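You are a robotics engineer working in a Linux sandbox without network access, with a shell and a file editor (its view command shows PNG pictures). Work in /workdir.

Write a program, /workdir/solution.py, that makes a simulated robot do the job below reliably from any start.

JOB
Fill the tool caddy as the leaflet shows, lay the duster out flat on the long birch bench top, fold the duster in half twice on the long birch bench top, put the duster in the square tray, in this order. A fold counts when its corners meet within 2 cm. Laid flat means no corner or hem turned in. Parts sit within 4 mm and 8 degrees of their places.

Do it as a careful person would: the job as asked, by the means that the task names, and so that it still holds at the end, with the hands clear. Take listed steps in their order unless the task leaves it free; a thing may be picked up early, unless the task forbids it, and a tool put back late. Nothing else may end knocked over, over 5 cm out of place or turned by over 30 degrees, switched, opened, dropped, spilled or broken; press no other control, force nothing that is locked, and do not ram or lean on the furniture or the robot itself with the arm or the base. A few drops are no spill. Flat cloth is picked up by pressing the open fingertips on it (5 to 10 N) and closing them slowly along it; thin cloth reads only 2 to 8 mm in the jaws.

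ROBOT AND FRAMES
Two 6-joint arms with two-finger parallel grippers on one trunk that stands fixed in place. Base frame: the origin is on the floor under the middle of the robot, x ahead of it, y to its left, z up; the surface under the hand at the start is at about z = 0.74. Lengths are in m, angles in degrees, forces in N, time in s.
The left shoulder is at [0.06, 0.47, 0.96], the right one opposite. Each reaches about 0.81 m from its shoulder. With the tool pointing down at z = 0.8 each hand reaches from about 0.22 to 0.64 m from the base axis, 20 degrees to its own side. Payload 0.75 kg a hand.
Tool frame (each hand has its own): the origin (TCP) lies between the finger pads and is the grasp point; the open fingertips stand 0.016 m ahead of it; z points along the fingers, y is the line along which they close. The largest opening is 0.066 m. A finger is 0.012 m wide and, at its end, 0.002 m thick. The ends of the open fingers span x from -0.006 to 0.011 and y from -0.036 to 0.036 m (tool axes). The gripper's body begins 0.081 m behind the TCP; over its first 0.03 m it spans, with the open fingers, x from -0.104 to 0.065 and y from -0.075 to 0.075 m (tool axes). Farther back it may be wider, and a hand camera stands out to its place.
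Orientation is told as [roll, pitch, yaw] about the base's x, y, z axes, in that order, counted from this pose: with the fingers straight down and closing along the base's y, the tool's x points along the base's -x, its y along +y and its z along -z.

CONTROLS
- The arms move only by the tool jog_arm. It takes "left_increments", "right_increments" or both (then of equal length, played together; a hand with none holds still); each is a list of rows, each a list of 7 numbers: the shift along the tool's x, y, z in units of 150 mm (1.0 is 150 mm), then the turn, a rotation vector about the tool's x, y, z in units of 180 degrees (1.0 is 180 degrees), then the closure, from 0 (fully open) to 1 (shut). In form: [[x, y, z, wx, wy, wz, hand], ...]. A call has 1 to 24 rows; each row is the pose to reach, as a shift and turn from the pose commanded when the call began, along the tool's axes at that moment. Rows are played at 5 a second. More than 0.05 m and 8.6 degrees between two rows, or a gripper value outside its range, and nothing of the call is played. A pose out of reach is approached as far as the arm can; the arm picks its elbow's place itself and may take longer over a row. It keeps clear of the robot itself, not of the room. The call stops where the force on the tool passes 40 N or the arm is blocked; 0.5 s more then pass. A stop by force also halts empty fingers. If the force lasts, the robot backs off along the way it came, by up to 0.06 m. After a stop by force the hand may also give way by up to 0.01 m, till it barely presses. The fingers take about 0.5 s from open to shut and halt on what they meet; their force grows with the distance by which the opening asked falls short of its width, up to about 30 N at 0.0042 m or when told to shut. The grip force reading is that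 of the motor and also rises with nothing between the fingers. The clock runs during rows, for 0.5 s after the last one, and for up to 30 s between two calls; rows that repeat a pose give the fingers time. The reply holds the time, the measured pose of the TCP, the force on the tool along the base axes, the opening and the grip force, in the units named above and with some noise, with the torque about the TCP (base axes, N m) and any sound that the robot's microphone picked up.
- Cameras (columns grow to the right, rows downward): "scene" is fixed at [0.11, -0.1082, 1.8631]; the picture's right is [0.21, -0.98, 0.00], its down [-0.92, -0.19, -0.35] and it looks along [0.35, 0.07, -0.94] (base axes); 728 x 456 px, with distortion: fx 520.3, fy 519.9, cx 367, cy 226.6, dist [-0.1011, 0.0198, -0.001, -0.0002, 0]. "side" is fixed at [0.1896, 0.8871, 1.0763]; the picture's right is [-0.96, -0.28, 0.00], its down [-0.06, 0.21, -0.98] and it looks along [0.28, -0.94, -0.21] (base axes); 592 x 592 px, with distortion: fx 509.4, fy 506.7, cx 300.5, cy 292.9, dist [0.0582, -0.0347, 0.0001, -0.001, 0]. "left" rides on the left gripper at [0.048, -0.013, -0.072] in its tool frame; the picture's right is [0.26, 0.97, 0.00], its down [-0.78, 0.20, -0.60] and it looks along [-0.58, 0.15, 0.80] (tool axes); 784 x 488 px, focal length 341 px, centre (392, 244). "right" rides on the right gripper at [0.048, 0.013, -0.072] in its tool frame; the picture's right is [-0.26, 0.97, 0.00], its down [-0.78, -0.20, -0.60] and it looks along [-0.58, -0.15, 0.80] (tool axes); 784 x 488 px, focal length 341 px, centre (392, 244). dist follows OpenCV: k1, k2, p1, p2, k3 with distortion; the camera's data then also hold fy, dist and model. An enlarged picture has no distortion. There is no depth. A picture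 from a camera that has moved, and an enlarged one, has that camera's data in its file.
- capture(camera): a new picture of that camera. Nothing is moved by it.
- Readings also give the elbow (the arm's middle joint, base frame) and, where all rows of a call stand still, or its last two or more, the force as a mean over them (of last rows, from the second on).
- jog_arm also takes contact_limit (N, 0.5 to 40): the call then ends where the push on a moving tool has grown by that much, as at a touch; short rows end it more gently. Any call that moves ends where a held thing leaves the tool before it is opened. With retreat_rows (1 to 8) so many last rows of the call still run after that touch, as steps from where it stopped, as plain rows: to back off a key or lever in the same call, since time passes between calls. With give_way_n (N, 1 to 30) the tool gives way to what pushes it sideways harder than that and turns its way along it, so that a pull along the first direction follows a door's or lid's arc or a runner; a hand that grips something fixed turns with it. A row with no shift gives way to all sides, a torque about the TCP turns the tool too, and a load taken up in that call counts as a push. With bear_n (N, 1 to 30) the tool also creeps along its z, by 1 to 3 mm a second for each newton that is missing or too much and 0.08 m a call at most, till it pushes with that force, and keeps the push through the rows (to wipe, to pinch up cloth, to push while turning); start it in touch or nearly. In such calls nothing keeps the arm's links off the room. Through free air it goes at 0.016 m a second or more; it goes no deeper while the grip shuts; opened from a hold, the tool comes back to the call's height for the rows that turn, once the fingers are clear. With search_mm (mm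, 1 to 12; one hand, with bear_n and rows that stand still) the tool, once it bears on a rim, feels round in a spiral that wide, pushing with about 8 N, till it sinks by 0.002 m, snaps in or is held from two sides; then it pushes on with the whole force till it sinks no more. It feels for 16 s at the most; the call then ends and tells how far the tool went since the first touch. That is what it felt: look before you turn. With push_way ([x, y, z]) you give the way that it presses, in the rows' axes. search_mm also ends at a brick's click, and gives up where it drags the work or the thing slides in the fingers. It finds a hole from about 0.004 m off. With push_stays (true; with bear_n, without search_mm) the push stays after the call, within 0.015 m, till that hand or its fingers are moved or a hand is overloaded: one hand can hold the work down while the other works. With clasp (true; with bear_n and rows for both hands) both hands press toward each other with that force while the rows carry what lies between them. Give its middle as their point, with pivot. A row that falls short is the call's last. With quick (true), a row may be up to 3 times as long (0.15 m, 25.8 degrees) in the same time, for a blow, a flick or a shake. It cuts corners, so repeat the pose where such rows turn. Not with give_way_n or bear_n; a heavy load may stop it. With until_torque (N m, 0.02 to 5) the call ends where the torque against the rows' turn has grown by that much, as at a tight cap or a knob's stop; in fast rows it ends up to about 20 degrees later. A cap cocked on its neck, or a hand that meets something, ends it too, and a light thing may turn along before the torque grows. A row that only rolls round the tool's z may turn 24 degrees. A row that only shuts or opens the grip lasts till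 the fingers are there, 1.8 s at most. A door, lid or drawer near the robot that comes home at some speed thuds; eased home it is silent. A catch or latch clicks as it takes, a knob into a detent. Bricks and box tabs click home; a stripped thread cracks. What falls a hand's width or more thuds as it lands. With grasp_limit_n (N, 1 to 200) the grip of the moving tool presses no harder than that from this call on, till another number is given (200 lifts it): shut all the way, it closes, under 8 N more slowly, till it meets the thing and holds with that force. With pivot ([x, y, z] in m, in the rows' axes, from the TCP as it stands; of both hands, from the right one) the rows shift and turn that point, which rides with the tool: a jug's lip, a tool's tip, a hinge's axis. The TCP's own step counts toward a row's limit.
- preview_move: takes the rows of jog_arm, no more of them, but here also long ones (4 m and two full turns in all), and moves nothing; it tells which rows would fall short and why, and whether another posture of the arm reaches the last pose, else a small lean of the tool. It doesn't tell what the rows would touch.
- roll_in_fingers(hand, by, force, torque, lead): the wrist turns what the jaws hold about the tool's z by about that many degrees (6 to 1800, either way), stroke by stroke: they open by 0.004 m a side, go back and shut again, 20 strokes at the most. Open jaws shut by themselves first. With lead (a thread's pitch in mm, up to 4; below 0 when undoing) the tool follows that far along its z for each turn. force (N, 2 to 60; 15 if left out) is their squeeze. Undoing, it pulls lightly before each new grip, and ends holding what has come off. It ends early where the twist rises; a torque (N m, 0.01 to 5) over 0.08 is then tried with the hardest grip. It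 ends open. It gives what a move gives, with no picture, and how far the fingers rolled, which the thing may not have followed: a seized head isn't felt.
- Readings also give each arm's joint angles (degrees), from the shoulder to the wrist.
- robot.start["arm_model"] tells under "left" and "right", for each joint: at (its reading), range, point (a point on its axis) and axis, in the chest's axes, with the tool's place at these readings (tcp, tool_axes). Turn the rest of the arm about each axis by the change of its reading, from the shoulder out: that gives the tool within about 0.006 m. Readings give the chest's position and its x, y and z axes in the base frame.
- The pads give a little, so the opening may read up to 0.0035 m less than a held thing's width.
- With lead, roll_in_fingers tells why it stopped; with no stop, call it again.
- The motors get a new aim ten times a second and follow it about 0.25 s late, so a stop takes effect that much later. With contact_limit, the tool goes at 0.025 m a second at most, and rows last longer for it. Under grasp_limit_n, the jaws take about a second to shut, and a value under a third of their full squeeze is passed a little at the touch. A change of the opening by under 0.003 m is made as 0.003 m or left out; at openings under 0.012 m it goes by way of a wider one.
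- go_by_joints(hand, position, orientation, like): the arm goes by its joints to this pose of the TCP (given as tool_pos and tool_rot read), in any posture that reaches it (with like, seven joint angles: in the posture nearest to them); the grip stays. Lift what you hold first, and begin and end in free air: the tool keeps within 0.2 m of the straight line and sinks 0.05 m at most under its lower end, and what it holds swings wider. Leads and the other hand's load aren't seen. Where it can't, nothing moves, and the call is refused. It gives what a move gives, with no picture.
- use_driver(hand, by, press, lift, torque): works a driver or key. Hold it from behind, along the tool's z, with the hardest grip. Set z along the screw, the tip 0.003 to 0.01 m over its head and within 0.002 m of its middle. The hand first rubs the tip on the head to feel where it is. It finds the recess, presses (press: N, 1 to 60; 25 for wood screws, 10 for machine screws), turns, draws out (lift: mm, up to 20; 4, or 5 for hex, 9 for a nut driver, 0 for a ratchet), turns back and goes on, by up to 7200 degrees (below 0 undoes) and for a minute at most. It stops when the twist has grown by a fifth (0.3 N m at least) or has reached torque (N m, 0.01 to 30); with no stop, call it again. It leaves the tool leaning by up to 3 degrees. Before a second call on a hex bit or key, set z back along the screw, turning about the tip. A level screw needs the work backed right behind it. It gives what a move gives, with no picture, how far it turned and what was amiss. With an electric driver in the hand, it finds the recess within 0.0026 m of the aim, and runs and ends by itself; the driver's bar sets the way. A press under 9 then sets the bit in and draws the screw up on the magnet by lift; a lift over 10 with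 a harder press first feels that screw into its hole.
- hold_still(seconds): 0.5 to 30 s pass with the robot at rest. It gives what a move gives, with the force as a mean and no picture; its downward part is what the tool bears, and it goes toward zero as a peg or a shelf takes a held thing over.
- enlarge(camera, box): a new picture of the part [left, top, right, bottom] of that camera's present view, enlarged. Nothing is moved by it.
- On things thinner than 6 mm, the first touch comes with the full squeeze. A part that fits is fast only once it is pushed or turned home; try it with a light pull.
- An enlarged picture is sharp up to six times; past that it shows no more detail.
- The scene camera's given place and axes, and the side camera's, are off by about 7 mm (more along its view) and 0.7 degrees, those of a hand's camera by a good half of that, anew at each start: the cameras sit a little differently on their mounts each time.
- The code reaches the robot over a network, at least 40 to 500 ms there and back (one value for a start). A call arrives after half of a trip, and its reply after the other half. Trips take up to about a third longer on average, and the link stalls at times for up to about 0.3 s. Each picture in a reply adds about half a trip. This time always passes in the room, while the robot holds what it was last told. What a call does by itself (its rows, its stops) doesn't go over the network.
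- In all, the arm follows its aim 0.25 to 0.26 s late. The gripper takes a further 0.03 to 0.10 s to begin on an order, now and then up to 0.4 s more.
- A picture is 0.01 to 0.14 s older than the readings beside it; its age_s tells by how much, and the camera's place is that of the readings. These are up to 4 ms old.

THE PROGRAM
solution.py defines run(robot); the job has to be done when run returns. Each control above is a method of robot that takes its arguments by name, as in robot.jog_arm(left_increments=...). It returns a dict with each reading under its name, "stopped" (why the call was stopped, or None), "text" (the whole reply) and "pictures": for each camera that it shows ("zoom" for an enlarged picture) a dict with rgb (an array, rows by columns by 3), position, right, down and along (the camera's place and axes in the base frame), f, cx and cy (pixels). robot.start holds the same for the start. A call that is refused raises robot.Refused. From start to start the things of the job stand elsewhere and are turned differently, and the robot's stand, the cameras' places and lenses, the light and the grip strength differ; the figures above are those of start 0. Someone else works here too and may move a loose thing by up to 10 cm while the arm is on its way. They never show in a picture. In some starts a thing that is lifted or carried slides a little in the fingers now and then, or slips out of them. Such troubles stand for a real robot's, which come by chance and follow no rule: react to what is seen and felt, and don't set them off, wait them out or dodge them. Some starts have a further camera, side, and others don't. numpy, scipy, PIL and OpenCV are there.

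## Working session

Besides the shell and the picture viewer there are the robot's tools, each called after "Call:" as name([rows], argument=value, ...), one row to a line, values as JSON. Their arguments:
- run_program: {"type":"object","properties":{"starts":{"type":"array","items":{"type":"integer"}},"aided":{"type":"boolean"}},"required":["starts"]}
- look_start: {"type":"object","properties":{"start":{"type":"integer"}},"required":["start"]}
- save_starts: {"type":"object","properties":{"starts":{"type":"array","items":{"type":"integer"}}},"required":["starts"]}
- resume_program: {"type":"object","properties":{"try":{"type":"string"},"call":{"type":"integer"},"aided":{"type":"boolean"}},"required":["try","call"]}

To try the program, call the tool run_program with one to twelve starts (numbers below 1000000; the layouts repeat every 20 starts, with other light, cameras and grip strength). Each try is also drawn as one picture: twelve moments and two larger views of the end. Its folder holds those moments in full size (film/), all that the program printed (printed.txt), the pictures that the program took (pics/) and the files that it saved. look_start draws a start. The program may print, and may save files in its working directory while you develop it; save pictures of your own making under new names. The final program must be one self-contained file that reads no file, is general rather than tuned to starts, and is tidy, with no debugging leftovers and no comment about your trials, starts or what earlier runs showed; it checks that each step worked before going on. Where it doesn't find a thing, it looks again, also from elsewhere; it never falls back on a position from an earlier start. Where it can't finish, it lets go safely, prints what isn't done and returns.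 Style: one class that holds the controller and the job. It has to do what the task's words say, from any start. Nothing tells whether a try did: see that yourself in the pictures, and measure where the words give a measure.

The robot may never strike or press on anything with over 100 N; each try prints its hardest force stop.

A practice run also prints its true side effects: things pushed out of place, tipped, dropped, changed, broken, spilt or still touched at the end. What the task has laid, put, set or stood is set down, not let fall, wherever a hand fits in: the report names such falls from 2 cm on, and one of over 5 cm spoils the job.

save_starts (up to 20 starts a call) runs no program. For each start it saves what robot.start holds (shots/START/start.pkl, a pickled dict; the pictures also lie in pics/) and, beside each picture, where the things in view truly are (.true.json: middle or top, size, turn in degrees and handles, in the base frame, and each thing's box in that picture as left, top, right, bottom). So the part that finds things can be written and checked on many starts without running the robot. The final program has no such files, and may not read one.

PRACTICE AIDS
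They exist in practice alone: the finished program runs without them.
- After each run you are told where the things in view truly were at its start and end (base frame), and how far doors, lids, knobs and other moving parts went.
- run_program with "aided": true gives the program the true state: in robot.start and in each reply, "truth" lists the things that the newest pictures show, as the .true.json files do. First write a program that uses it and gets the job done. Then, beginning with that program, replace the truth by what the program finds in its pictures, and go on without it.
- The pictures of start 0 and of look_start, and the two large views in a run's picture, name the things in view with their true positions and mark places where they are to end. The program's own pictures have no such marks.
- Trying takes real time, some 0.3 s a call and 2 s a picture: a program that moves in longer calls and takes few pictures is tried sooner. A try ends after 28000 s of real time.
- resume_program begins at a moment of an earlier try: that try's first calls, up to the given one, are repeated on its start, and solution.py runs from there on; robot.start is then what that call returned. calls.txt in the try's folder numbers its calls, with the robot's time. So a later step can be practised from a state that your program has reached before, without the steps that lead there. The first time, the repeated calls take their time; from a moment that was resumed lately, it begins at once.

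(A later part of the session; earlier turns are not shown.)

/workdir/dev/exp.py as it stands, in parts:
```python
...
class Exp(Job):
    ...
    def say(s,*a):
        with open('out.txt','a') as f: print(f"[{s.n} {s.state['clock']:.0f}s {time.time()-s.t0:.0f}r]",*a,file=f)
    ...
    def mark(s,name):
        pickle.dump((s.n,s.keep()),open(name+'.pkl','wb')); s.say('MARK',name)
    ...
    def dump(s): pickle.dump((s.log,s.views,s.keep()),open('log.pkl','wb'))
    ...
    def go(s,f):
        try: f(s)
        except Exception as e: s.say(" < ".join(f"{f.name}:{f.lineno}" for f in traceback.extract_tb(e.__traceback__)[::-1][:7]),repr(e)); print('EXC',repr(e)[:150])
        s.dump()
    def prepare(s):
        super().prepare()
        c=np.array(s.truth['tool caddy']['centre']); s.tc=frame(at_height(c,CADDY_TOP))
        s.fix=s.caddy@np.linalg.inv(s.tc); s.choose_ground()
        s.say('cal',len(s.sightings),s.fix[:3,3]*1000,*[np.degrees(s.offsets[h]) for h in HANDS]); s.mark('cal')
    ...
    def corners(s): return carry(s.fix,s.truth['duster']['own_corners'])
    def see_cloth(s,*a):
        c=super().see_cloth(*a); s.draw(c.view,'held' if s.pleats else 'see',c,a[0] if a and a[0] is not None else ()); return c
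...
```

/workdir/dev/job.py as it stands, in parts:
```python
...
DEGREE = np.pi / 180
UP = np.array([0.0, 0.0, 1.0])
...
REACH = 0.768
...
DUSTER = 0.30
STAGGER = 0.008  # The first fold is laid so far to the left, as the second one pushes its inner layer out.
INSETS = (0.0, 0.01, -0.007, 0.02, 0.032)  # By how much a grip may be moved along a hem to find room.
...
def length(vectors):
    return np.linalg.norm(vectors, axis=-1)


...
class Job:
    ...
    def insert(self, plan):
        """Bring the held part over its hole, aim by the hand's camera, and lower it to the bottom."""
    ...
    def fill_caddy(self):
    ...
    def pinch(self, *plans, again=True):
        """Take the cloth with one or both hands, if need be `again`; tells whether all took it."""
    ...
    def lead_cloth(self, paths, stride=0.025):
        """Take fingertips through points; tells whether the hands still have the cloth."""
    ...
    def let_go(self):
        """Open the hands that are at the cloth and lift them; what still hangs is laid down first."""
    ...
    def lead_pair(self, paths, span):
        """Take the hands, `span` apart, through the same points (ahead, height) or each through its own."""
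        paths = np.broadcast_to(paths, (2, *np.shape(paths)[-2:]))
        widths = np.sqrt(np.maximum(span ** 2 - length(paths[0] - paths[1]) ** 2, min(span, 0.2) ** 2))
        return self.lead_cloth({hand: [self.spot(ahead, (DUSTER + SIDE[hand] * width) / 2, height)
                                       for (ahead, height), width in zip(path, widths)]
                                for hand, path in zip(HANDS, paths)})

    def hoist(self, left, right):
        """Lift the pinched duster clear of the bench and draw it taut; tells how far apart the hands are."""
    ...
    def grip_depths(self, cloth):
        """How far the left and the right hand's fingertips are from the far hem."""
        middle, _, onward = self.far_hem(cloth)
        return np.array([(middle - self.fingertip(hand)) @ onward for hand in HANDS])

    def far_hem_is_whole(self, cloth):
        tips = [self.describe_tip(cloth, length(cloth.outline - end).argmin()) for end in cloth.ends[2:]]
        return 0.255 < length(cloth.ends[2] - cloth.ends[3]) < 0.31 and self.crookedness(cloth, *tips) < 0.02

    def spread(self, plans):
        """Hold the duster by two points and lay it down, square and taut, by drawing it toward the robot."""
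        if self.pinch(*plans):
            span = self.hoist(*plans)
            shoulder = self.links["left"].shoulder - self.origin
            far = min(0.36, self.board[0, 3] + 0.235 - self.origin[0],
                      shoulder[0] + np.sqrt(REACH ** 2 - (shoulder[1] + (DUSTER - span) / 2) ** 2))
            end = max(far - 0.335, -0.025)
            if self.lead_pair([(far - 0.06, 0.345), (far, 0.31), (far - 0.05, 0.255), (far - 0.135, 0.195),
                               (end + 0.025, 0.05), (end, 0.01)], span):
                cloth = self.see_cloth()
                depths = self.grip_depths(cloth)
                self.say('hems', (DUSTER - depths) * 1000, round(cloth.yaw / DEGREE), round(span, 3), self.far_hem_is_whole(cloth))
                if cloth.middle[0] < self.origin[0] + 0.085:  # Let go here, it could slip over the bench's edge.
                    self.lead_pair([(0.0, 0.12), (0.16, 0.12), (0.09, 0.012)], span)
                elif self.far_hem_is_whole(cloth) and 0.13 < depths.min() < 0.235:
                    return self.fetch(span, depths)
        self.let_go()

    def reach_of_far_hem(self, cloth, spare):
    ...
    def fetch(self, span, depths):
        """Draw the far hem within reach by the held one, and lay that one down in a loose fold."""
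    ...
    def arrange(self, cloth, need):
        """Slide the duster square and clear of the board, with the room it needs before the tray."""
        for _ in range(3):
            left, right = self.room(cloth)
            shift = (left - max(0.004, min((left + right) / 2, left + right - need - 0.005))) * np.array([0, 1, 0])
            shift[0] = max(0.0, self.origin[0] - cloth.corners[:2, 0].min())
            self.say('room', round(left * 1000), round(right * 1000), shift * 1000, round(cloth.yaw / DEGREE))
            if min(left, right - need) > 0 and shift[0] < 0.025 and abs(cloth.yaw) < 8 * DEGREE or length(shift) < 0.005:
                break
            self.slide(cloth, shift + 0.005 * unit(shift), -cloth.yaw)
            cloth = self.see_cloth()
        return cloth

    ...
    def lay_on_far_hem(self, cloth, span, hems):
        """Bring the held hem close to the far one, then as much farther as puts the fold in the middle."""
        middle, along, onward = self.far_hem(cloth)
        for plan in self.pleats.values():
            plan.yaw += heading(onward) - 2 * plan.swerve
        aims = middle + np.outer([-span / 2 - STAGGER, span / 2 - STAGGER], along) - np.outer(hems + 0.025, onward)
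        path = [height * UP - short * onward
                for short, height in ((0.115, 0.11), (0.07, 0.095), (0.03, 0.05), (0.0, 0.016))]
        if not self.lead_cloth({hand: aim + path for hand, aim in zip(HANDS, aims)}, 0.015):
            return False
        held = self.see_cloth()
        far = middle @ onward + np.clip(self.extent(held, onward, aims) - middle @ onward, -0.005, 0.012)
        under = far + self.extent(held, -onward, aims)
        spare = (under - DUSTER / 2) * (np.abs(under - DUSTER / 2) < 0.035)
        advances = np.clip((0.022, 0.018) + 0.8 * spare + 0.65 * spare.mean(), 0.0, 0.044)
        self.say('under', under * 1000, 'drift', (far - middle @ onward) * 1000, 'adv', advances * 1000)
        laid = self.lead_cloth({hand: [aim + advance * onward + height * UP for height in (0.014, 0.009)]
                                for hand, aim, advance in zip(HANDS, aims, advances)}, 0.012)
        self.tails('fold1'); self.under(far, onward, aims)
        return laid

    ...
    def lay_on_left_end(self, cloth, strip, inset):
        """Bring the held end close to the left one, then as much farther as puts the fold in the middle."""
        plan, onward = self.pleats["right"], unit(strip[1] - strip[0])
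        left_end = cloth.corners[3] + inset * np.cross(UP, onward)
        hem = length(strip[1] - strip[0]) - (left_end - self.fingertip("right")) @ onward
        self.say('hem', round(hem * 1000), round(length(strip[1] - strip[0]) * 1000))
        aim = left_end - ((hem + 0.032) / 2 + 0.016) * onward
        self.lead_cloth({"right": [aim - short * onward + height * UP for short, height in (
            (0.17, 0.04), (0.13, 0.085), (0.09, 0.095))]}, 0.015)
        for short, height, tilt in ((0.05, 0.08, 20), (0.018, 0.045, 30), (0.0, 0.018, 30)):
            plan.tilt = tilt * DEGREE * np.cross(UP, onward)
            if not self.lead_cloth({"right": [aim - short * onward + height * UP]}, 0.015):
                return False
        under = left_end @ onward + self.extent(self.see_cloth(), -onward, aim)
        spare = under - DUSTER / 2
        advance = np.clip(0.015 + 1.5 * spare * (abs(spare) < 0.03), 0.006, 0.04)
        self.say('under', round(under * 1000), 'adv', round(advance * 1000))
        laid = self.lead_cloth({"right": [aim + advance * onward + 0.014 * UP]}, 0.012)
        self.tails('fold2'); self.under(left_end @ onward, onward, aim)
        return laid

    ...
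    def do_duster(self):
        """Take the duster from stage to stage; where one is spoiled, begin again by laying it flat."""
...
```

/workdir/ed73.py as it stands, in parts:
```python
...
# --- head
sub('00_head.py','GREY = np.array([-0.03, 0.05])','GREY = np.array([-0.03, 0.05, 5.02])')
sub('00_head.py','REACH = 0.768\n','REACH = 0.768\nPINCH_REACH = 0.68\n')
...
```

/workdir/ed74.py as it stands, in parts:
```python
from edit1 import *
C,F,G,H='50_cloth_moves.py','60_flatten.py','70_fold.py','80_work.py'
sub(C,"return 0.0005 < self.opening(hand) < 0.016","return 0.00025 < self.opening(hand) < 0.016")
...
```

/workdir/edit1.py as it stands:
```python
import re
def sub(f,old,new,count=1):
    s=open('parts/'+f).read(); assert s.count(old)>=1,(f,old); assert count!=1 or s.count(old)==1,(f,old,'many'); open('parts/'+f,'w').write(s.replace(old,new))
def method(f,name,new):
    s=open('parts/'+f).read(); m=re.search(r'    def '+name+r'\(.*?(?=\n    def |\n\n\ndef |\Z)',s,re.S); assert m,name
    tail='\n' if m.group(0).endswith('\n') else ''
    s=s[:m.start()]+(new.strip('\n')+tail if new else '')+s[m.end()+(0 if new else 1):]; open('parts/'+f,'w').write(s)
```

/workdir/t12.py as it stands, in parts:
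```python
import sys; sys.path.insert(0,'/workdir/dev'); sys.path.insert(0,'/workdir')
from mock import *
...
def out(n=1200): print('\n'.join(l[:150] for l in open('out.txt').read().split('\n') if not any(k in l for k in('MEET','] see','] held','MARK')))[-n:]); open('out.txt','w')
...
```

```bash
cd /workdir && cat > ed75.py <<'E'
from edit1 import *
C,F,G,H='50_cloth_moves.py','60_flatten.py','70_fold.py','80_work.py'
method(C,'spread','''    def spread(self, plans):
        """Hold the duster by two points and lay it down, square and taut, by drawing it toward the robot."""
        if self.pinch(*plans):
            span = self.hoist(*plans)
            shoulder = self.links["left"].shoulder - self.origin
            far = min(0.36, self.board[0, 3] + 0.235 - self.origin[0],
                      shoulder[0] + np.sqrt(REACH ** 2 - (shoulder[1] + (DUSTER - span) / 2) ** 2))
            if self.lead_pair([(far - 0.06, 0.345), (far, 0.31), (far - 0.05, 0.255), (far - 0.135, 0.195),
                               (0.04, 0.06), (0.02, 0.02)], span):
                cloth = self.see_cloth()
                depths = self.grip_depths(cloth)
                self.say('hems', (DUSTER - depths) * 1000, round(cloth.yaw / DEGREE), round(span, 3), self.far_hem_is_whole(cloth))
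                if self.far_hem_is_whole(cloth) and 0.13 < depths.min() < 0.215:
                    return self.fetch(span, depths)
                # Only a duster that lies broadly on the bench may be drawn as far as the bench's edge.
                broad = cloth.share > 0.55 and depths.min() > 0.2
                self.lead_pair([(np.clip(far - 0.335, -0.025, 0.02) if broad else 0.02, 0.01)], span)
        self.let_go()
''')
sub(G,"""        aims = middle + np.outer([-span / 2 - STAGGER, span / 2 - STAGGER], along) - np.outer(hems + 0.025, onward)
""","""        aims = (middle + np.outer([-span / 2 - STAGGER, span / 2 - STAGGER], along)
                - np.outer(hems + 0.025 + np.array([0.75, -0.75]) * STAGGER, onward))
""")
sub(G,"""        spare = (under - DUSTER / 2) * (np.abs(under - DUSTER / 2) < 0.035)
        advances = np.clip((0.022, 0.018) + 0.8 * spare + 0.65 * spare.mean(), 0.0, 0.044)
""","""        spare = under - DUSTER / 2 - np.array([0.375, -0.375]) * STAGGER
        spare = np.clip(spare * (np.abs(spare) < 0.035), -0.008, 0.014)
        advances = 0.018 + 0.6 * spare + 0.65 * spare.mean()
""")
sub(G,"""        laid = self.lead_cloth({hand: [aim + advance * onward + height * UP for height in (0.014, 0.009)]
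""","""        laid = self.lead_cloth({hand: [aim + part * advance * onward + height * UP
                                       for part, height in ((0.3, 0.025), (1, 0.025), (1, 0.009))]
""")
sub(G,"left_end = cloth.corners[3] + inset * np.cross(UP, onward)","left_end = cloth.corners[3] + (inset - 0.003) * np.cross(UP, onward)")
sub(G,"advance = np.clip(0.015 + 1.5 * spare * (abs(spare) < 0.03), 0.006, 0.04)","advance = np.clip(0.023 + 1.2 * spare * (abs(spare) < 0.03), 0.014, 0.04)")
sub(G,"""[aim + advance * onward + 0.014 * UP]}, 0.012)""","""[aim + advance * onward + height * UP for height in (0.024, 0.014)]}, 0.012)""")
sub(G,"""            if min(left, right - need) > 0 and shift[0] < 0.025 and abs(cloth.yaw) < 8 * DEGREE or length(shift) < 0.005:
                break
""","""            square = abs(cloth.yaw) < 8 * DEGREE
            if min(left, right - need) > 0 and shift[0] < 0.025 and square or length(shift) < 0.005:
                break
""")
sub('00_head.py',"STAGGER = 0.008","STAGGER = 0.004")
E
python ed75.py && python build.py && cat > solution.py <<'E'
import sys,os; sys.path.insert(0,'/workdir/dev')
from exp import *
import job
job.LEEWAYS=(.003,)*9
class Late(Exception): pass
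class X(Exp):
    def late(s): return time.time()-s.t0>2900 or os.path.exists('/workdir/v/stop')
    def find_tray(s):
        if s.late() and not s.folding: raise Late()
        return super().find_tray()
    folding=False
    def flatten(s):
        s.folding=False; c=super().flatten(); s.folding=not s.late(); return c
def main(s):
    s.prepare(); s.fill_caddy(); s.mark('caddy')
    while True:
        try: s.do_duster(); s.say('DONE'); s.released=[Record(point=c,trust=0.) for c in s.see_cloth(s.tray[:3,3]).corners[:3]]
        except RuntimeError as e: s.say('TROUBLE',repr(e)); s.let_go(); return
        except Late: return
        s.dump()
def run(robot): X(robot).go(main)
E
cp solution.py dev/stub_loop.py; timeout 200 python t12.py 2>&1 | tail -8 | cut -c1-200; grep -n "draw\b" runs/073_start163/out.txt | head -5; python - <<'E'
import glob,re,numpy as np
# depth at the end of spreads that were followed by an immediate fetch, and of those that ended flat
for d in sorted(glob.glob('/workdir/runs/07[23]_*')):
    L=open(d+'/out.txt').read().splitlines()
    for i,l in enumerate(L):
        m=re.search(r'\] hems \[(.*?)\] \S+ \S+ (True|False)',l)
        if m and m[2]=='True':
            sh=re.search(r'held (\S+)',L[i-1])[1]; print(round(300-max(map(float,m[1].split()))),sh,'F' if 'draw' in ''.join(L[i+1:i+3]) else '',end=' | ')
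E
```

```text
1897 lines 1857 final; 0 over 120
Traceback (most recent call last):
  File "/workdir/t12.py", line 28, in <module>
    j=mock(X,'072_start142','cal',42); j.letdowns=[]; j.follow_caddy=lambda:None; v=j.shown; j.balance(v); v.shades=v.shades-j.casts['scene']; j.survey(); out()
                                                                                                                                               ~~~~~~~~^^
  File "/workdir/dev/exp.py", line 57, in survey
    T=parts_of(s.all,s.fix); s.say('survey',*[f"{n[:3]}:"+('LOST' if n not in s.parts else 'IN' if s.seated(n) else ('lie' if s.parts[n][2,2]<.7 else '')+(f"{length(carry(s.parts[n],.034*UP)-carry(T[n
                                                                                                                                                                                                        
KeyError: 'tool caddy'
109:[350 638s 805r] draw [77.5 73.2] [48.8 46.9]
111:[352 640s 810r] draw [119.  113.1] [ 0.5 -6. ]
182:[505 1014s 1387r] draw [86.7 84.9] [32.8 28.5]
184:[507 1015s 1395r] draw [114.6 109.1] [-11.3 -11.6]
278:[699 1459s 2274r] draw [100.   87.9] [48.4 38.7]
-5 0.2  | 257 0.79  | 248 0.76  | 209 0.65 F | 239 0.74 F | 243 0.76  | 250 0.77  | 250 0.75  | 250 0.76  | 246 0.75  | 111 0.3  | 274 0.8  | 180 0.65 F | 249 0.78  | 173 0.64 F | 158 0.65 F | 143 0.59 F | 173 0.62 F | 231 0.8 F | 254 0.79  | 264 0.82  | 161 0.55 F | 257 0.78  | 143 0.37 F | 128 0.41  | 198 0.6 F | 249 0.74  | 201 0.65 F | 228 0.75 F | 255 0.77  | 229 0.71 F | 251 0.7  | 175 0.54 F | 251 0.72  | 251 0.71  | 229 0.69 F | 255 0.8  | 132 0.37 F | 273 0.85  | 225 0.81 F | 245 0.84  | 104 0.41  | 216 0.8 F | 231 0.78 F | 238 0.84 F | 223 0.81 F | 240 0.84 F | 179 0.52 F | 254 0.75  | 247 0.75  | 207 0.63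 F | 269 0.8  | 178 0.52 F | 130 0.42 F | 236 0.73 F | 220 0.63 F | 247 0.71  | 255 0.61  | 251 0.71  | 268 0.8  | 268 0.79  | 269 0.79  | 268 0.79  | 268 0.8  | 268 0.78  | 267 0.77  | 235 0.71 F | 249 0.73  | 246 0.74  | 270 0.81  | 265 0.82  | 230 0.73 F | 226 0.74 F | 163 0.6 F | 271 0.8  | 253 0.79  | 173 0.62 F | 255 0.77  | 252 0.79  | 128 0.39  | 65 0.22  | 124 0.47  | 249 0.78  | 269 0.84  | 257 0.79  | 146 0.58 F | 244 0.77  | 271 0.86  | 129 0.4  | 263 0.86  | 256 0.86  | 242 0.76  | 117 0.39  | 134 0.41 F | 244 0.69  | 147 0.58 F | 258 0.77  | 155 0.58 F | 254 0.76  | 115 0.34  | 241 0.73  | 261 0.78  | 155 0.56 F | 246 0.7  | 239 0.71  | 157 0.51 F | 219 0.65 F | 168 0.49 F | 216 0.64 F | 218 0.61 F | -3 0.15  | 262 0.82  | 132 0.37 F | 226 0.76 F | 266 0.8  | 218 0.75 F | 253 0.79  | 256 0.8  | 234 0.71 F | 261 0.82  | 124 0.33  | 255 0.77  | 264 0.82  | 264 0.79  | 254 0.78  | 270 0.83  | 
```

```bash
cd /workdir && python - <<'E'
from edit1 import *
sub('50_cloth_moves.py',"0.13 < depths.min() < 0.215:","0.13 < depths.min() < min(0.235, far - 0.095):")
E
python build.py && rm -f v/stop && timeout 200 python t12.py 2>&1 | head -30 | cut -c1-160 | grep -v "^ " | head -20
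```

```text
1897 lines 1857 final; 0 over 120
[1 7s 1r] FETCH 1.3
[8 36s 1r] pinch left corner 2 25 lean 14/-15 w 1.8
[8 36s 1r] pinch right corner 3 62 lean 2/0 w 1.8
[9 38s 1r] draw [54.6  8.8] [121.6  82.9]
[10 42s 1r] draw [158.   79.2] [121.6  82.9]
[11 45s 1r] draw [261.3 149.7] [121.6  82.9]
[12 45s 1r] draw [364.6 220.1] [121.6  82.9]
[17 69s 1r] SMOOTH 3 3

True True
[1 7s 0r] hem sides [286.7 295.1] [[22, 16], [13, 300], [308, 309], [308, 19]]
[8 36s 0r] pinch left corner 2 38 lean 21/0 w 1.8
[8 36s 0r] pinch right corner 3 37 lean 2/0 w 1.8
[9 37s 0r] hems [-9.1 -2. ]
[10 41s 0r] draw [100. 100.] [163.3 162.9]
[11 44s 1r] draw [238.8 238.4] [163.3 162.9]
[12 44s 1r] draw [377.6 376.9] [163.3 162.9]
[13 44s 1r] draw [516.4 515.3] [163.3 162.9]
[15 57s 1r] under [296.6 299.7] drift [-5. -5.] adv [18. 18.]
[16 60s 1r] fold1 l tip [297.  36.   6.] corner [ 12. -20.  -5.] r tip [305. 270.   4.] corner [ 6. 39. -3.]
```

Call:
run_program(starts=[180,182,183,184,185,186,187,189,191,193,194,198], aided=true)

```text
start 180: the program ran to its end; ended at 115 s after 68 calls; force stops 0; side effects: ca red is still touched; picture: runs/075_start180/film.png
truly, at the start (base frame, m): parts tube middle [0.394, 0.044, 0.783], turned 16.0 degrees; parts tube middle [0.456, 0.061, 0.783], turned 40.0 degrees; parts tube middle [0.456, 0.205, 0.783], turned 17.0 degrees; parts tube middle [0.387, 0.169, 0.783], turned -112.0 degrees; gear oil dropper middle [0.342, 0.16, 0.789], turned -168.0 degrees; round pin punch middle [0.43, 0.13, 0.791], turned -90.0 degrees; duster middle [0.494, -0.188, 0.756], its own corners [[0.578, -0.139, 0.741], [0.59, -0.223, 0.748], [0.405, -0.196, 0.741], [0.432, -0.128, 0.741]], 27% lying open; long birch bench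 top top [0.67, -0.16, 0.74], turned -90.0 degrees; square tray top [0.413, -0.469, 0.744], turned -93.0 degrees; caddy board middle [0.45, 0.13, 0.744], turned -90.0 degrees; tool caddy middle [0.535, 0.13, 0.766], turned -90.0 degrees
truly, at the end (base frame, m): parts tube middle [0.394, 0.044, 0.783], turned 16.0 degrees; parts tube middle [0.456, 0.061, 0.783], turned 40.0 degrees; parts tube middle [0.558, 0.075, 0.793], turned -29.0 degrees; parts tube middle [0.387, 0.169, 0.783], turned -112.0 degrees; gear oil dropper middle [0.342, 0.16, 0.789], turned -168.0 degrees; round pin punch middle [0.43, 0.13, 0.791], turned -90.0 degrees; duster middle [0.494, -0.188, 0.756], its own corners [[0.578, -0.139, 0.741], [0.59, -0.223, 0.748], [0.405, -0.196, 0.741], [0.432, -0.128, 0.741]], 27% lying open; long birch bench top top [0.67, -0.16, 0.74], turned -90.0 degrees; square tray top [0.413, -0.469, 0.744], turned -93.0 degrees; tool caddy middle [0.535, 0.13, 0.766], turned -90.0 degrees; caddy board middle [0.45, 0.13, 0.744], turned -90.0 degrees; caddy leaflet middle [0.856, -0.034, 0.873], turned -97.0 degrees
EXC TypeError("'types.SimpleNamespace' object is not iterable")

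start 182: the program ran to its end; ended at 99 s after 65 calls; force stops 0; side effects: ca red is still touched; picture: runs/075_start182/film.png
truly, at the start (base frame, m): parts tube middle [0.402, 0.077, 0.783], turned -96.0 degrees; parts tube middle [0.425, -0.045, 0.754], turned 176.0 degrees; parts tube middle [0.346, 0.179, 0.783], turned -51.0 degrees; parts tube middle [0.319, 0.115, 0.783], turned -16.0 degrees; gear oil dropper middle [0.369, 0.024, 0.789], turned -145.0 degrees; round pin punch middle [0.38, 0.13, 0.791], turned -90.0 degrees; duster middle [0.437, -0.135, 0.757], its own corners [[0.537, -0.094, 0.741], [0.526, -0.177, 0.75], [0.338, -0.13, 0.742], [0.435, -0.046, 0.74]], 25% lying open; long birch bench top top [0.62, -0.16, 0.74], turned -90.0 degrees; square tray top [0.384, -0.454, 0.744], turned -87.0 degrees; caddy board middle [0.4, 0.13, 0.744], turned -90.0 degrees; tool caddy middle [0.485, 0.13, 0.766], turned -90.0 degrees
truly, at the end (base frame, m): parts tube middle [0.402, 0.077, 0.783], turned -96.0 degrees; parts tube middle [0.425, -0.045, 0.754], turned 176.0 degrees; parts tube middle [0.509, 0.073, 0.794], turned -80.0 degrees; parts tube middle [0.319, 0.115, 0.783], turned -16.0 degrees; gear oil dropper middle [0.369, 0.024, 0.789], turned -145.0 degrees; round pin punch middle [0.38, 0.13, 0.791], turned -90.0 degrees; duster middle [0.437, -0.135, 0.757], its own corners [[0.537, -0.094, 0.741], [0.526, -0.177, 0.75], [0.338, -0.13, 0.742], [0.435, -0.046, 0.74]], 25% lying open; long birch bench top top [0.62, -0.16, 0.74], turned -90.0 degrees; square tray top [0.384, -0.454, 0.744], turned -87.0 degrees; tool caddy middle [0.485, 0.13, 0.766], turned -90.0 degrees; caddy board middle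 [0.4, 0.13, 0.744], turned -90.0 degrees; caddy leaflet middle [0.811, -0.022, 0.873], turned -104.0 degrees
EXC TypeError("'types.SimpleNamespace' object is not iterable")

start 183: the program ran to its end; ended at 113 s after 68 calls; force stops 0; side effects: ca red is still touched; picture: runs/075_start183/film.png
truly, at the start (base frame, m): parts tube middle [0.401, 0.04, 0.783], turned -117.0 degrees; parts tube middle [0.375, -0.025, 0.783], turned -70.0 degrees; parts tube middle [0.382, 0.166, 0.783], turned -61.0 degrees; parts tube middle [0.374, 0.11, 0.783], turned 51.0 degrees; gear oil dropper middle [0.438, 0.118, 0.789], turned 41.0 degrees; round pin punch middle [0.43, 0.08, 0.791], turned -90.0 degrees; duster middle [0.439, -0.236, 0.758], its own corners [[0.489, -0.17, 0.741], [0.534, -0.237, 0.744], [0.353, -0.282, 0.741], [0.368, -0.16, 0.751]], 29% lying open; long birch bench top top [0.67, -0.21, 0.74], turned -90.0 degrees; square tray top [0.427, -0.499, 0.744], turned -82.0 degrees; caddy board middle [0.45, 0.08, 0.744], turned -90.0 degrees; tool caddy middle [0.535, 0.08, 0.766], turned -90.0 degrees
truly, at the end (base frame, m): parts tube middle [0.401, 0.04, 0.783], turned -117.0 degrees; parts tube middle [0.375, -0.025, 0.783], turned -70.0 degrees; parts tube middle [0.558, 0.025, 0.794], turned -17.0 degrees; parts tube middle [0.374, 0.11, 0.783], turned 51.0 degrees; gear oil dropper middle [0.438, 0.118, 0.789], turned 41.0 degrees; round pin punch middle [0.43, 0.08, 0.791], turned -90.0 degrees; duster middle [0.439, -0.236, 0.758], its own corners [[0.489, -0.17, 0.741], [0.534, -0.237, 0.744], [0.353, -0.282, 0.741], [0.368, -0.16, 0.751]], 29% lying open; long birch bench top top [0.67, -0.21,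 0.74], turned -90.0 degrees; square tray top [0.427, -0.499, 0.744], turned -82.0 degrees; tool caddy middle [0.535, 0.08, 0.766], turned -90.0 degrees; caddy board middle [0.45, 0.08, 0.744], turned -90.0 degrees; caddy leaflet middle [0.884, -0.148, 0.873], turned -99.0 degrees
EXC TypeError("'types.SimpleNamespace' object is not iterable")

start 184: the program ran to its end; ended at 99 s after 66 calls; force stops 0; side effects: ca red is still touched; picture: runs/075_start184/film.png
truly, at the start (base frame, m): parts tube middle [0.405, 0.023, 0.783], turned -36.0 degrees; parts tube middle [0.351, 0.062, 0.783], turned 54.0 degrees; parts tube middle [0.3, 0.126, 0.783], turned -140.0 degrees; parts tube middle [0.406, 0.171, 0.783], turned -21.0 degrees; gear oil dropper middle [0.312, 0.194, 0.789], turned 117.0 degrees; round pin punch middle [0.38, 0.13, 0.791], turned -90.0 degrees; duster middle [0.465, -0.205, 0.756], its own corners [[0.542, -0.164, 0.741], [0.552, -0.248, 0.743], [0.377, -0.19, 0.741], [0.427, -0.111, 0.741]], 26% lying open; long birch bench top top [0.62, -0.16, 0.74], turned -90.0 degrees; square tray top [0.38, -0.457, 0.744], turned -95.0 degrees; tool caddy middle [0.485, 0.13, 0.766], turned -90.0 degrees; caddy board middle [0.4, 0.13, 0.744], turned -90.0 degrees; square tray middle [0.38, -0.457, 0.752], turned -95.0 degrees
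truly, at the end (base frame, m): parts tube middle [0.405, 0.023, 0.783], turned -36.0 degrees; parts tube middle [0.351, 0.062, 0.783], turned 54.0 degrees; parts tube middle [0.508, 0.073, 0.793], turned -96.0 degrees; parts tube middle [0.406, 0.171, 0.783], turned -21.0 degrees; gear oil dropper middle [0.312, 0.194, 0.789], turned 117.0 degrees; round pin punch middle [0.38, 0.13, 0.791], turned -90.0 degrees; duster middle [0.465, -0.205, 0.756], its own corners [[0.542, -0.164, 0.741], [0.552, -0.248, 0.743], [0.377, -0.19, 0.741], [0.427, -0.111, 0.741]], 26% lying open; long birch bench top top [0.62, -0.16, 0.74], turned -90.0 degrees; square tray top [0.38, -0.457, 0.744], turned -95.0 degrees; tool caddy middle [0.485, 0.13, 0.766], turned -90.0 degrees; caddy board middle [0.4, 0.13, 0.744], turned -90.0 degrees; caddy leaflet middle [0.825, -0.017, 0.873], turned -94.0 degrees
EXC TypeError("'types.SimpleNamespace' object is not iterable")

start 185: the program ran to its end; ended at 113 s after 66 calls; force stops 0; side effects: ca red is still touched; picture: runs/075_start185/film.png
truly, at the start (base frame, m): parts tube middle [0.328, 0.06, 0.783], turned -164.0 degrees; parts tube middle [0.305, 0.149, 0.783], turned 73.0 degrees; parts tube middle [0.403, 0.177, 0.783], turned 77.0 degrees; parts tube middle [0.323, 0.103, 0.783], turned -95.0 degrees; gear oil dropper middle [0.295, 0.21, 0.789], turned -90.0 degrees; round pin punch middle [0.38, 0.13, 0.791], turned -90.0 degrees; duster middle [0.4, -0.104, 0.757], its own corners [[0.481, -0.07, 0.741], [0.482, -0.158, 0.746], [0.344, -0.078, 0.741], [0.351, -0.03, 0.747]], 25% lying open; long birch bench top top [0.62, -0.16, 0.74], turned -90.0 degrees; square tray top [0.387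, -0.446, 0.744], turned -87.0 degrees; caddy board middle [0.4, 0.13, 0.744], turned -90.0 degrees; tool caddy middle [0.485, 0.13, 0.766], turned -90.0 degrees
truly, at the end (base frame, m): parts tube middle [0.328, 0.06, 0.783], turned -164.0 degrees; parts tube middle [0.305, 0.149, 0.783], turned 73.0 degrees; parts tube middle [0.508, 0.073, 0.793], turned 62.0 degrees; parts tube middle [0.323, 0.103, 0.783], turned -95.0 degrees; gear oil dropper middle [0.295, 0.21, 0.789], turned -90.0 degrees; round pin punch middle [0.38, 0.13, 0.791], turned -90.0 degrees; duster middle [0.4, -0.104, 0.757], its own corners [[0.481, -0.07, 0.741], [0.482, -0.158, 0.746], [0.344, -0.078, 0.741], [0.351, -0.03, 0.747]], 25% lying open; long birch bench top top [0.62, -0.16, 0.74], turned -90.0 degrees; square tray top [0.387, -0.446, 0.744], turned -87.0 degrees; tool caddy middle [0.485, 0.13, 0.766], turned -90.0 degrees; caddy board middle [0.4, 0.13, 0.744], turned -90.0 degrees; caddy leaflet middle [0.82, -0.094, 0.873], turned -87.0 degrees
EXC TypeError("'types.SimpleNamespace' object is not iterable")

start 186: the program ran to its end; ended at 117 s after 67 calls; force stops 0; side effects: ca red is still touched; picture: runs/075_start186/film.png
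truly, at the start (base frame, m): parts tube middle [0.314, 0.009, 0.783], turned -95.0 degrees; parts tube middle [0.426, -0.036, 0.753], turned 178.0 degrees; parts tube middle [0.378, 0.215, 0.783], turned -90.0 degrees; parts tube middle [0.367, 0.049, 0.783], turned -32.0 degrees; gear oil dropper middle [0.316, 0.17, 0.789], turned -140.0 degrees; round pin punch middle [0.38, 0.13, 0.791], turned -90.0 degrees; duster middle [0.41, -0.145, 0.757], its own corners [[0.466, -0.09, 0.741], [0.503, -0.16, 0.747], [0.332, -0.159, 0.741], [0.33, -0.105, 0.747]], 24% lying open; long birch bench top top [0.62, -0.16, 0.74], turned -90.0 degrees; square tray top [0.387, -0.447, 0.744], turned -95.0 degrees; caddy board middle [0.4, 0.13, 0.744], turned -90.0 degrees; tool caddy middle [0.485, 0.13, 0.766], turned -90.0 degrees
truly, at the end (base frame, m): parts tube middle [0.314, 0.009, 0.783], turned -95.0 degrees; parts tube middle [0.426, -0.036, 0.753], turned 178.0 degrees; parts tube middle [0.508, 0.073, 0.793], turned -60.0 degrees; parts tube middle [0.367, 0.049, 0.783], turned -32.0 degrees; gear oil dropper middle [0.316, 0.17, 0.789], turned -140.0 degrees; round pin punch middle [0.38, 0.13, 0.791], turned -90.0 degrees; duster middle [0.41, -0.145, 0.757], its own corners [[0.466, -0.09, 0.741], [0.503, -0.16, 0.747], [0.332, -0.159, 0.741], [0.33, -0.105, 0.747]], 24% lying open; long birch bench top top [0.62, -0.16, 0.74], turned -90.0 degrees; square tray top [0.387, -0.447, 0.744], turned -95.0 degrees; tool caddy middle [0.485, 0.13, 0.766], turned -90.0 degrees; caddy board middle [0.4, 0.13, 0.744], turned -90.0 degrees; caddy leaflet middle [0.807, -0.006, 0.873], turned -102.0 degrees
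EXC TypeError("'types.SimpleNamespace' object is not iterable")

start 187: the program ran to its end; ended at 100 s after 68 calls; force stops 0; side effects: ca red is still touched; picture: runs/075_start187/film.png
truly, at the start (base frame, m): parts tube middle [0.443, 0.181, 0.783], turned -153.0 degrees; parts tube middle [0.352, 0.246, 0.783], turned -158.0 degrees; parts tube middle [0.395, 0.219, 0.783], turned -91.0 degrees; parts tube middle [0.331, 0.319, 0.783], turned -7.0 degrees; gear oil dropper middle [0.426, 0.307, 0.789], turned 170.0 degrees; round pin punch middle [0.43, 0.23, 0.791], turned -90.0 degrees; duster middle [0.395, -0.045, 0.755], its own corners [[0.454, 0.007, 0.741], [0.491, -0.063, 0.749], [0.304, -0.065, 0.741], [0.346, 0.037, 0.741]], 27% lying open; long birch bench top top [0.67, -0.06, 0.74], turned -90.0 degrees; square tray top [0.404, -0.341, 0.744], turned -84.0 degrees; caddy board middle [0.45, 0.23, 0.744], turned -90.0 degrees; tool caddy middle [0.535, 0.23, 0.766], turned -90.0 degrees; square tray middle [0.404, -0.341, 0.752], turned -84.0 degrees
truly, at the end (base frame, m): parts tube middle [0.443, 0.181, 0.783], turned -153.0 degrees; parts tube middle [0.352, 0.246, 0.783], turned -158.0 degrees; parts tube middle [0.558, 0.173, 0.794], turned -107.0 degrees; parts tube middle [0.331, 0.319, 0.783], turned -7.0 degrees; gear oil dropper middle [0.426, 0.307, 0.789], turned 170.0 degrees; round pin punch middle [0.43, 0.23, 0.791], turned -90.0 degrees; duster middle [0.395, -0.045, 0.755], its own corners [[0.454, 0.007, 0.741], [0.491, -0.063, 0.749], [0.304, -0.065, 0.741], [0.346, 0.037, 0.741]], 27% lying open; long birch bench top top [0.67, -0.06, 0.74], turned -90.0 degrees; square tray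 top [0.404, -0.341, 0.744], turned -84.0 degrees; tool caddy middle [0.535, 0.23, 0.766], turned -90.0 degrees; caddy board middle [0.45, 0.23, 0.744], turned -90.0 degrees; caddy leaflet middle [0.849, 0.059, 0.873], turned -85.0 degrees; square tray middle [0.404, -0.341, 0.752], turned -84.0 degrees
EXC TypeError("'types.SimpleNamespace' object is not iterable")

start 189: the program ran to its end; ended at 101 s after 64 calls; force stops 0; side effects: ca red is still touched; picture: runs/075_start189/film.png
truly, at the start (base frame, m): parts tube middle [0.403, 0.04, 0.783], turned 117.0 degrees; parts tube middle [0.352, -0.028, 0.783], turned 76.0 degrees; parts tube middle [0.428, 0.165, 0.783], turned -90.0 degrees; parts tube middle [0.362, 0.103, 0.783], turned -80.0 degrees; gear oil dropper middle [0.345, 0.16, 0.789], turned -90.0 degrees; round pin punch middle [0.43, 0.08, 0.791], turned -90.0 degrees; duster middle [0.467, -0.222, 0.756], its own corners [[0.545, -0.196, 0.741], [0.555, -0.277, 0.752], [0.388, -0.206, 0.741], [0.409, -0.164, 0.742]], 24% lying open; long birch bench top top [0.67, -0.21, 0.74], turned -90.0 degrees; square tray top [0.421, -0.509, 0.744], turned -84.0 degrees; caddy board middle [0.45, 0.08, 0.744], turned -90.0 degrees; tool caddy middle [0.535, 0.08, 0.766], turned -90.0 degrees
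truly, at the end (base frame, m): parts tube middle [0.403, 0.04, 0.783], turned 117.0 degrees; parts tube middle [0.352, -0.028, 0.783], turned 76.0 degrees; parts tube middle [0.558, 0.025, 0.793], turned -45.0 degrees; parts tube middle [0.362, 0.103, 0.783], turned -80.0 degrees; gear oil dropper middle [0.345, 0.16, 0.789], turned -90.0 degrees; round pin punch middle [0.43, 0.08, 0.791], turned -90.0 degrees; duster middle [0.467, -0.222, 0.756], its own corners [[0.545, -0.196, 0.741], [0.555, -0.277, 0.752], [0.388, -0.206, 0.741], [0.409, -0.164, 0.742]], 24% lying open; long birch bench top top [0.67, -0.21, 0.74], turned -90.0 degrees; square tray top [0.421, -0.509, 0.744], turned -84.0 degrees; tool caddy middle [0.535, 0.08, 0.766], turned -90.0 degrees; caddy board middle [0.45, 0.08, 0.744], turned -90.0 degrees; caddy leaflet middle [0.878, -0.058, 0.873], turned -90.0 degrees
EXC TypeError("'types.SimpleNamespace' object is not iterable")

start 191: the program ran to its end; ended at 128 s after 68 calls; force stops 0; side effects: ca red is still touched; picture: runs/075_start191/film.png
truly, at the start (base frame, m): parts tube middle [0.348, 0.016, 0.783], turned -156.0 degrees; parts tube middle [0.345, -0.04, 0.783], turned -42.0 degrees; parts tube middle [0.412, 0.039, 0.783], turned -115.0 degrees; parts tube middle [0.396, 0.119, 0.783], turned 161.0 degrees; gear oil dropper middle [0.342, 0.121, 0.789], turned -170.0 degrees; round pin punch middle [0.43, 0.08, 0.791], turned -90.0 degrees; duster middle [0.506, -0.161, 0.757], its own corners [[0.592, -0.12, 0.742], [0.601, -0.201, 0.748], [0.452, -0.119, 0.741], [0.499, -0.068, 0.741]], 24% lying open; long birch bench top top [0.67, -0.21, 0.74], turned -90.0 degrees; square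 tray top [0.42, -0.495, 0.744], turned -81.0 degrees; caddy board middle [0.45, 0.08, 0.744], turned -90.0 degrees; tool caddy middle [0.535, 0.08, 0.766], turned -90.0 degrees
truly, at the end (base frame, m): parts tube middle [0.348, 0.016, 0.783], turned -156.0 degrees; parts tube middle [0.345, -0.04, 0.783], turned -42.0 degrees; parts tube middle [0.559, 0.025, 0.793], turned -176.0 degrees; parts tube middle [0.396, 0.119, 0.783], turned 161.0 degrees; gear oil dropper middle [0.342, 0.121, 0.789], turned -170.0 degrees; round pin punch middle [0.43, 0.08, 0.791], turned -90.0 degrees; duster middle [0.506, -0.161, 0.757], its own corners [[0.592, -0.12, 0.742], [0.601, -0.201, 0.748], [0.452, -0.119, 0.741], [0.499, -0.068, 0.741]], 24% lying open; long birch bench top top [0.67, -0.21, 0.74], turned -90.0 degrees; square tray top [0.42, -0.495, 0.744], turned -81.0 degrees; tool caddy middle [0.535, 0.08, 0.766], turned -90.0 degrees; caddy board middle [0.45, 0.08, 0.744], turned -90.0 degrees; caddy leaflet middle [0.87, -0.057, 0.873], turned -78.0 degrees
EXC TypeError("'types.SimpleNamespace' object is not iterable")

start 193: the program ran to its end; ended at 117 s after 68 calls; force stops 0; side effects: ca red is still touched; picture: runs/075_start193/film.png
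truly, at the start (base frame, m): parts tube middle [0.44, 0.104, 0.783], turned -70.0 degrees; parts tube middle [0.365, 0.061, 0.783], turned -9.0 degrees; parts tube middle [0.455, 0.221, 0.783], turned 105.0 degrees; parts tube middle [0.365, 0.106, 0.783], turned 90.0 degrees; gear oil dropper middle [0.34, 0.234, 0.789], turned 2.0 degrees; round pin punch middle [0.43, 0.18, 0.791], turned -90.0 degrees; duster middle [0.424, -0.133, 0.758], its own corners [[0.506, -0.075, 0.741], [0.517, -0.162, 0.748], [0.333, -0.16, 0.743], [0.399, -0.049, 0.741]], 27% lying open; long birch bench top top [0.67, -0.11, 0.74], turned -90.0 degrees; square tray top [0.425, -0.406, 0.744], turned -85.0 degrees; caddy board middle [0.45, 0.18, 0.744], turned -90.0 degrees; tool caddy middle [0.535, 0.18, 0.766], turned -90.0 degrees
truly, at the end (base frame, m): parts tube middle [0.44, 0.104, 0.783], turned -70.0 degrees; parts tube middle [0.365, 0.061, 0.783], turned -9.0 degrees; parts tube middle [0.557, 0.124, 0.793], turned 150.0 degrees; parts tube middle [0.365, 0.106, 0.783], turned 90.0 degrees; gear oil dropper middle [0.34, 0.234, 0.789], turned 2.0 degrees; round pin punch middle [0.43, 0.18, 0.791], turned -90.0 degrees; duster middle [0.424, -0.133, 0.758], its own corners [[0.506, -0.075, 0.741], [0.517, -0.162, 0.748], [0.333, -0.16, 0.743], [0.399, -0.049, 0.741]], 27% lying open; long birch bench top top [0.67, -0.11, 0.74], turned -90.0 degrees; square tray top [0.425, -0.406, 0.744], turned -85.0 degrees; tool caddy middle [0.535, 0.18, 0.766], turned -90.0 degrees; caddy board middle [0.45, 0.18, 0.744], turned -90.0 degrees; caddy leaflet middle [0.87, -0.073, 0.873], turned -79.0 degrees
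EXC TypeError("'types.SimpleNamespace' object is not iterable")

start 194: the program ran to its end; ended at 117 s after 66 calls; force stops 0; side effects: ca red is still touched; picture: runs/075_start194/film.png
truly, at the start (base frame, m): parts tube middle [0.368, 0.063, 0.783], turned 85.0 degrees; parts tube middle [0.289, 0.106, 0.783], turned 83.0 degrees; parts tube middle [0.347, 0.23, 0.783], turned 162.0 degrees; parts tube middle [0.283, 0.186, 0.783], turned -70.0 degrees; gear oil dropper middle [0.295, 0.26, 0.789], turned -90.0 degrees; round pin punch middle [0.38, 0.18, 0.791], turned -90.0 degrees; duster middle [0.436, -0.062, 0.757], its own corners [[0.527, -0.024, 0.743], [0.533, -0.096, 0.762], [0.347, -0.064, 0.742], [0.462, 0.015, 0.752]], 26% lying open; long birch bench top top [0.62, -0.11, 0.74], turned -90.0 degrees; square tray top [0.371, -0.391, 0.744], turned -90.0 degrees; caddy board middle [0.4, 0.18, 0.744], turned -90.0 degrees; tool caddy middle [0.485, 0.18, 0.766], turned -90.0 degrees; square tray middle [0.371, -0.391, 0.752], turned -90.0 degrees
truly, at the end (base frame, m): parts tube middle [0.368, 0.063, 0.783], turned 85.0 degrees; parts tube middle [0.289, 0.106, 0.783], turned 83.0 degrees; parts tube middle [0.509, 0.123, 0.794], turned 162.0 degrees; parts tube middle [0.283, 0.186, 0.783], turned -70.0 degrees; gear oil dropper middle [0.295, 0.26, 0.789], turned -90.0 degrees; round pin punch middle [0.38, 0.18, 0.791], turned -90.0 degrees; duster middle [0.436, -0.062, 0.757], its own corners [[0.527, -0.024, 0.743], [0.533, -0.096, 0.762], [0.347, -0.064, 0.742], [0.462, 0.015, 0.752]], 26% lying open; long birch bench top top [0.62, -0.11, 0.74], turned -90.0 degrees; square tray top [0.371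, -0.391, 0.744], turned -90.0 degrees; tool caddy middle [0.485, 0.18, 0.766], turned -90.0 degrees; caddy board middle [0.4, 0.18, 0.744], turned -90.0 degrees; caddy leaflet middle [0.791, -0.03, 0.873], turned -91.0 degrees; square tray middle [0.371, -0.391, 0.752], turned -90.0 degrees
EXC TypeError("'types.SimpleNamespace' object is not iterable")

start 198: the program ran to its end; ended at 106 s after 68 calls; force stops 0; side effects: ca red is still touched; picture: runs/075_start198/film.png
truly, at the start (base frame, m): parts tube middle [0.334, -0.035, 0.783], turned -153.0 degrees; parts tube middle [0.433, 0.136, 0.783], turned 107.0 degrees; parts tube middle [0.506, -0.036, 0.783], turned -27.0 degrees; parts tube middle [0.338, 0.042, 0.783], turned -116.0 degrees; gear oil dropper middle [0.37, 0.123, 0.789], turned -20.0 degrees; round pin punch middle [0.43, 0.08, 0.791], turned -90.0 degrees; duster middle [0.431, -0.13, 0.755], its own corners [[0.532, -0.115, 0.741], [0.51, -0.195, 0.742], [0.354, -0.085, 0.741], [0.46, -0.036, 0.756]], 28% lying open; long birch bench top top [0.67, -0.21, 0.74], turned -90.0 degrees; square tray top [0.394, -0.496, 0.744], turned -92.0 degrees; caddy board middle [0.45, 0.08, 0.744], turned -90.0 degrees; tool caddy middle [0.535, 0.08, 0.766], turned -90.0 degrees
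truly, at the end (base frame, m): parts tube middle [0.334, -0.035, 0.783], turned -153.0 degrees; parts tube middle [0.433, 0.136, 0.783], turned 107.0 degrees; parts tube middle [0.559, 0.025, 0.793], turned -12.0 degrees; parts tube middle [0.338, 0.042, 0.783], turned -116.0 degrees; gear oil dropper middle [0.37, 0.123, 0.789], turned -20.0 degrees; round pin punch middle [0.43, 0.08, 0.791], turned -90.0 degrees; duster middle [0.431, -0.13, 0.755], its own corners [[0.532, -0.115, 0.741], [0.51, -0.195, 0.742], [0.354, -0.085, 0.741], [0.46, -0.036, 0.756]], 28% lying open; long birch bench top top [0.67, -0.21, 0.74], turned -90.0 degrees; square tray top [0.394, -0.496, 0.744], turned -92.0 degrees; tool caddy middle [0.535, 0.08, 0.766], turned -90.0 degrees; caddy board middle [0.45, 0.08, 0.744], turned -90.0 degrees; caddy leaflet middle [0.859, -0.087, 0.873], turned -81.0 degrees
EXC TypeError("'types.SimpleNamespace' object is not iterable")
```

```bash
cd /workdir; grep -hn "^    def " parts/*.py | sed 's/.*def \([a-zA-Z_0-9]*\).*/\1/' | sort | uniq -d; grep -n "release" parts/*.py | cut -c1-160; cat solution.py
```

```text
release
parts/10_motion.py:19:        self.pleats, self.released, self.misses, self.fetched = {}, [], 0, False
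parts/40_caddy.py:158:    def release(self, plan):
parts/40_caddy.py:202:        self.release(plan)
parts/50_cloth_moves.py:202:            for grip in self.released:
parts/50_cloth_moves.py:248:                self.release(set(self.pleats) - set(holding))
parts/50_cloth_moves.py:252:            self.released = [Record(point=at_height(self.fingertip(hand), BENCH), trust=self.pleats[hand].trust)
parts/50_cloth_moves.py:254:        self.release(list(self.pleats))
parts/50_cloth_moves.py:256:    def release(self, hands):
parts/50_cloth_moves.py:368:        self.released, self.fetched = [Record(point=end, trust=0.0) for end in cloth.ends[:2]], True
parts/60_flatten.py:14:            away = min((length(tip.point - grip.point) for grip in self.released), default=1.0)
parts/60_flatten.py:16:        for grip in self.released:
parts/60_flatten.py:21:        if self.released and cloth.tips:
parts/60_flatten.py:22:            first, last = self.released[0].point, self.released[-1].point
parts/60_flatten.py:44:            if length(tail) > 0.335 and head.angle < 100 and len(self.released) == 1:
parts/80_work.py:37:            self.released = [Record(point=corner, trust=0.0) for corner in cloth.corners[:2 + (cloth.share < 0.33)]]
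import sys,os; sys.path.insert(0,'/workdir/dev')
from exp import *
import job
job.LEEWAYS=(.003,)*9
class Late(Exception): pass
class X(Exp):
    def late(s): return time.time()-s.t0>2900 or os.path.exists('/workdir/v/stop')
    def find_tray(s):
        if s.late() and not s.folding: raise Late()
        return super().find_tray()
    folding=False
    def flatten(s):
        s.folding=False; c=super().flatten(); s.folding=not s.late(); return c
def main(s):
    s.prepare(); s.fill_caddy(); s.mark('caddy')
    while True:
        try: s.do_duster(); s.say('DONE'); s.released=[Record(point=c,trust=0.) for c in s.see_cloth(s.tray[:3,3]).corners[:3]]
        except RuntimeError as e: s.say('TROUBLE',repr(e)); s.let_go(); return
        except Late: return
        s.dump()
def run(robot): X(robot).go(main)
```

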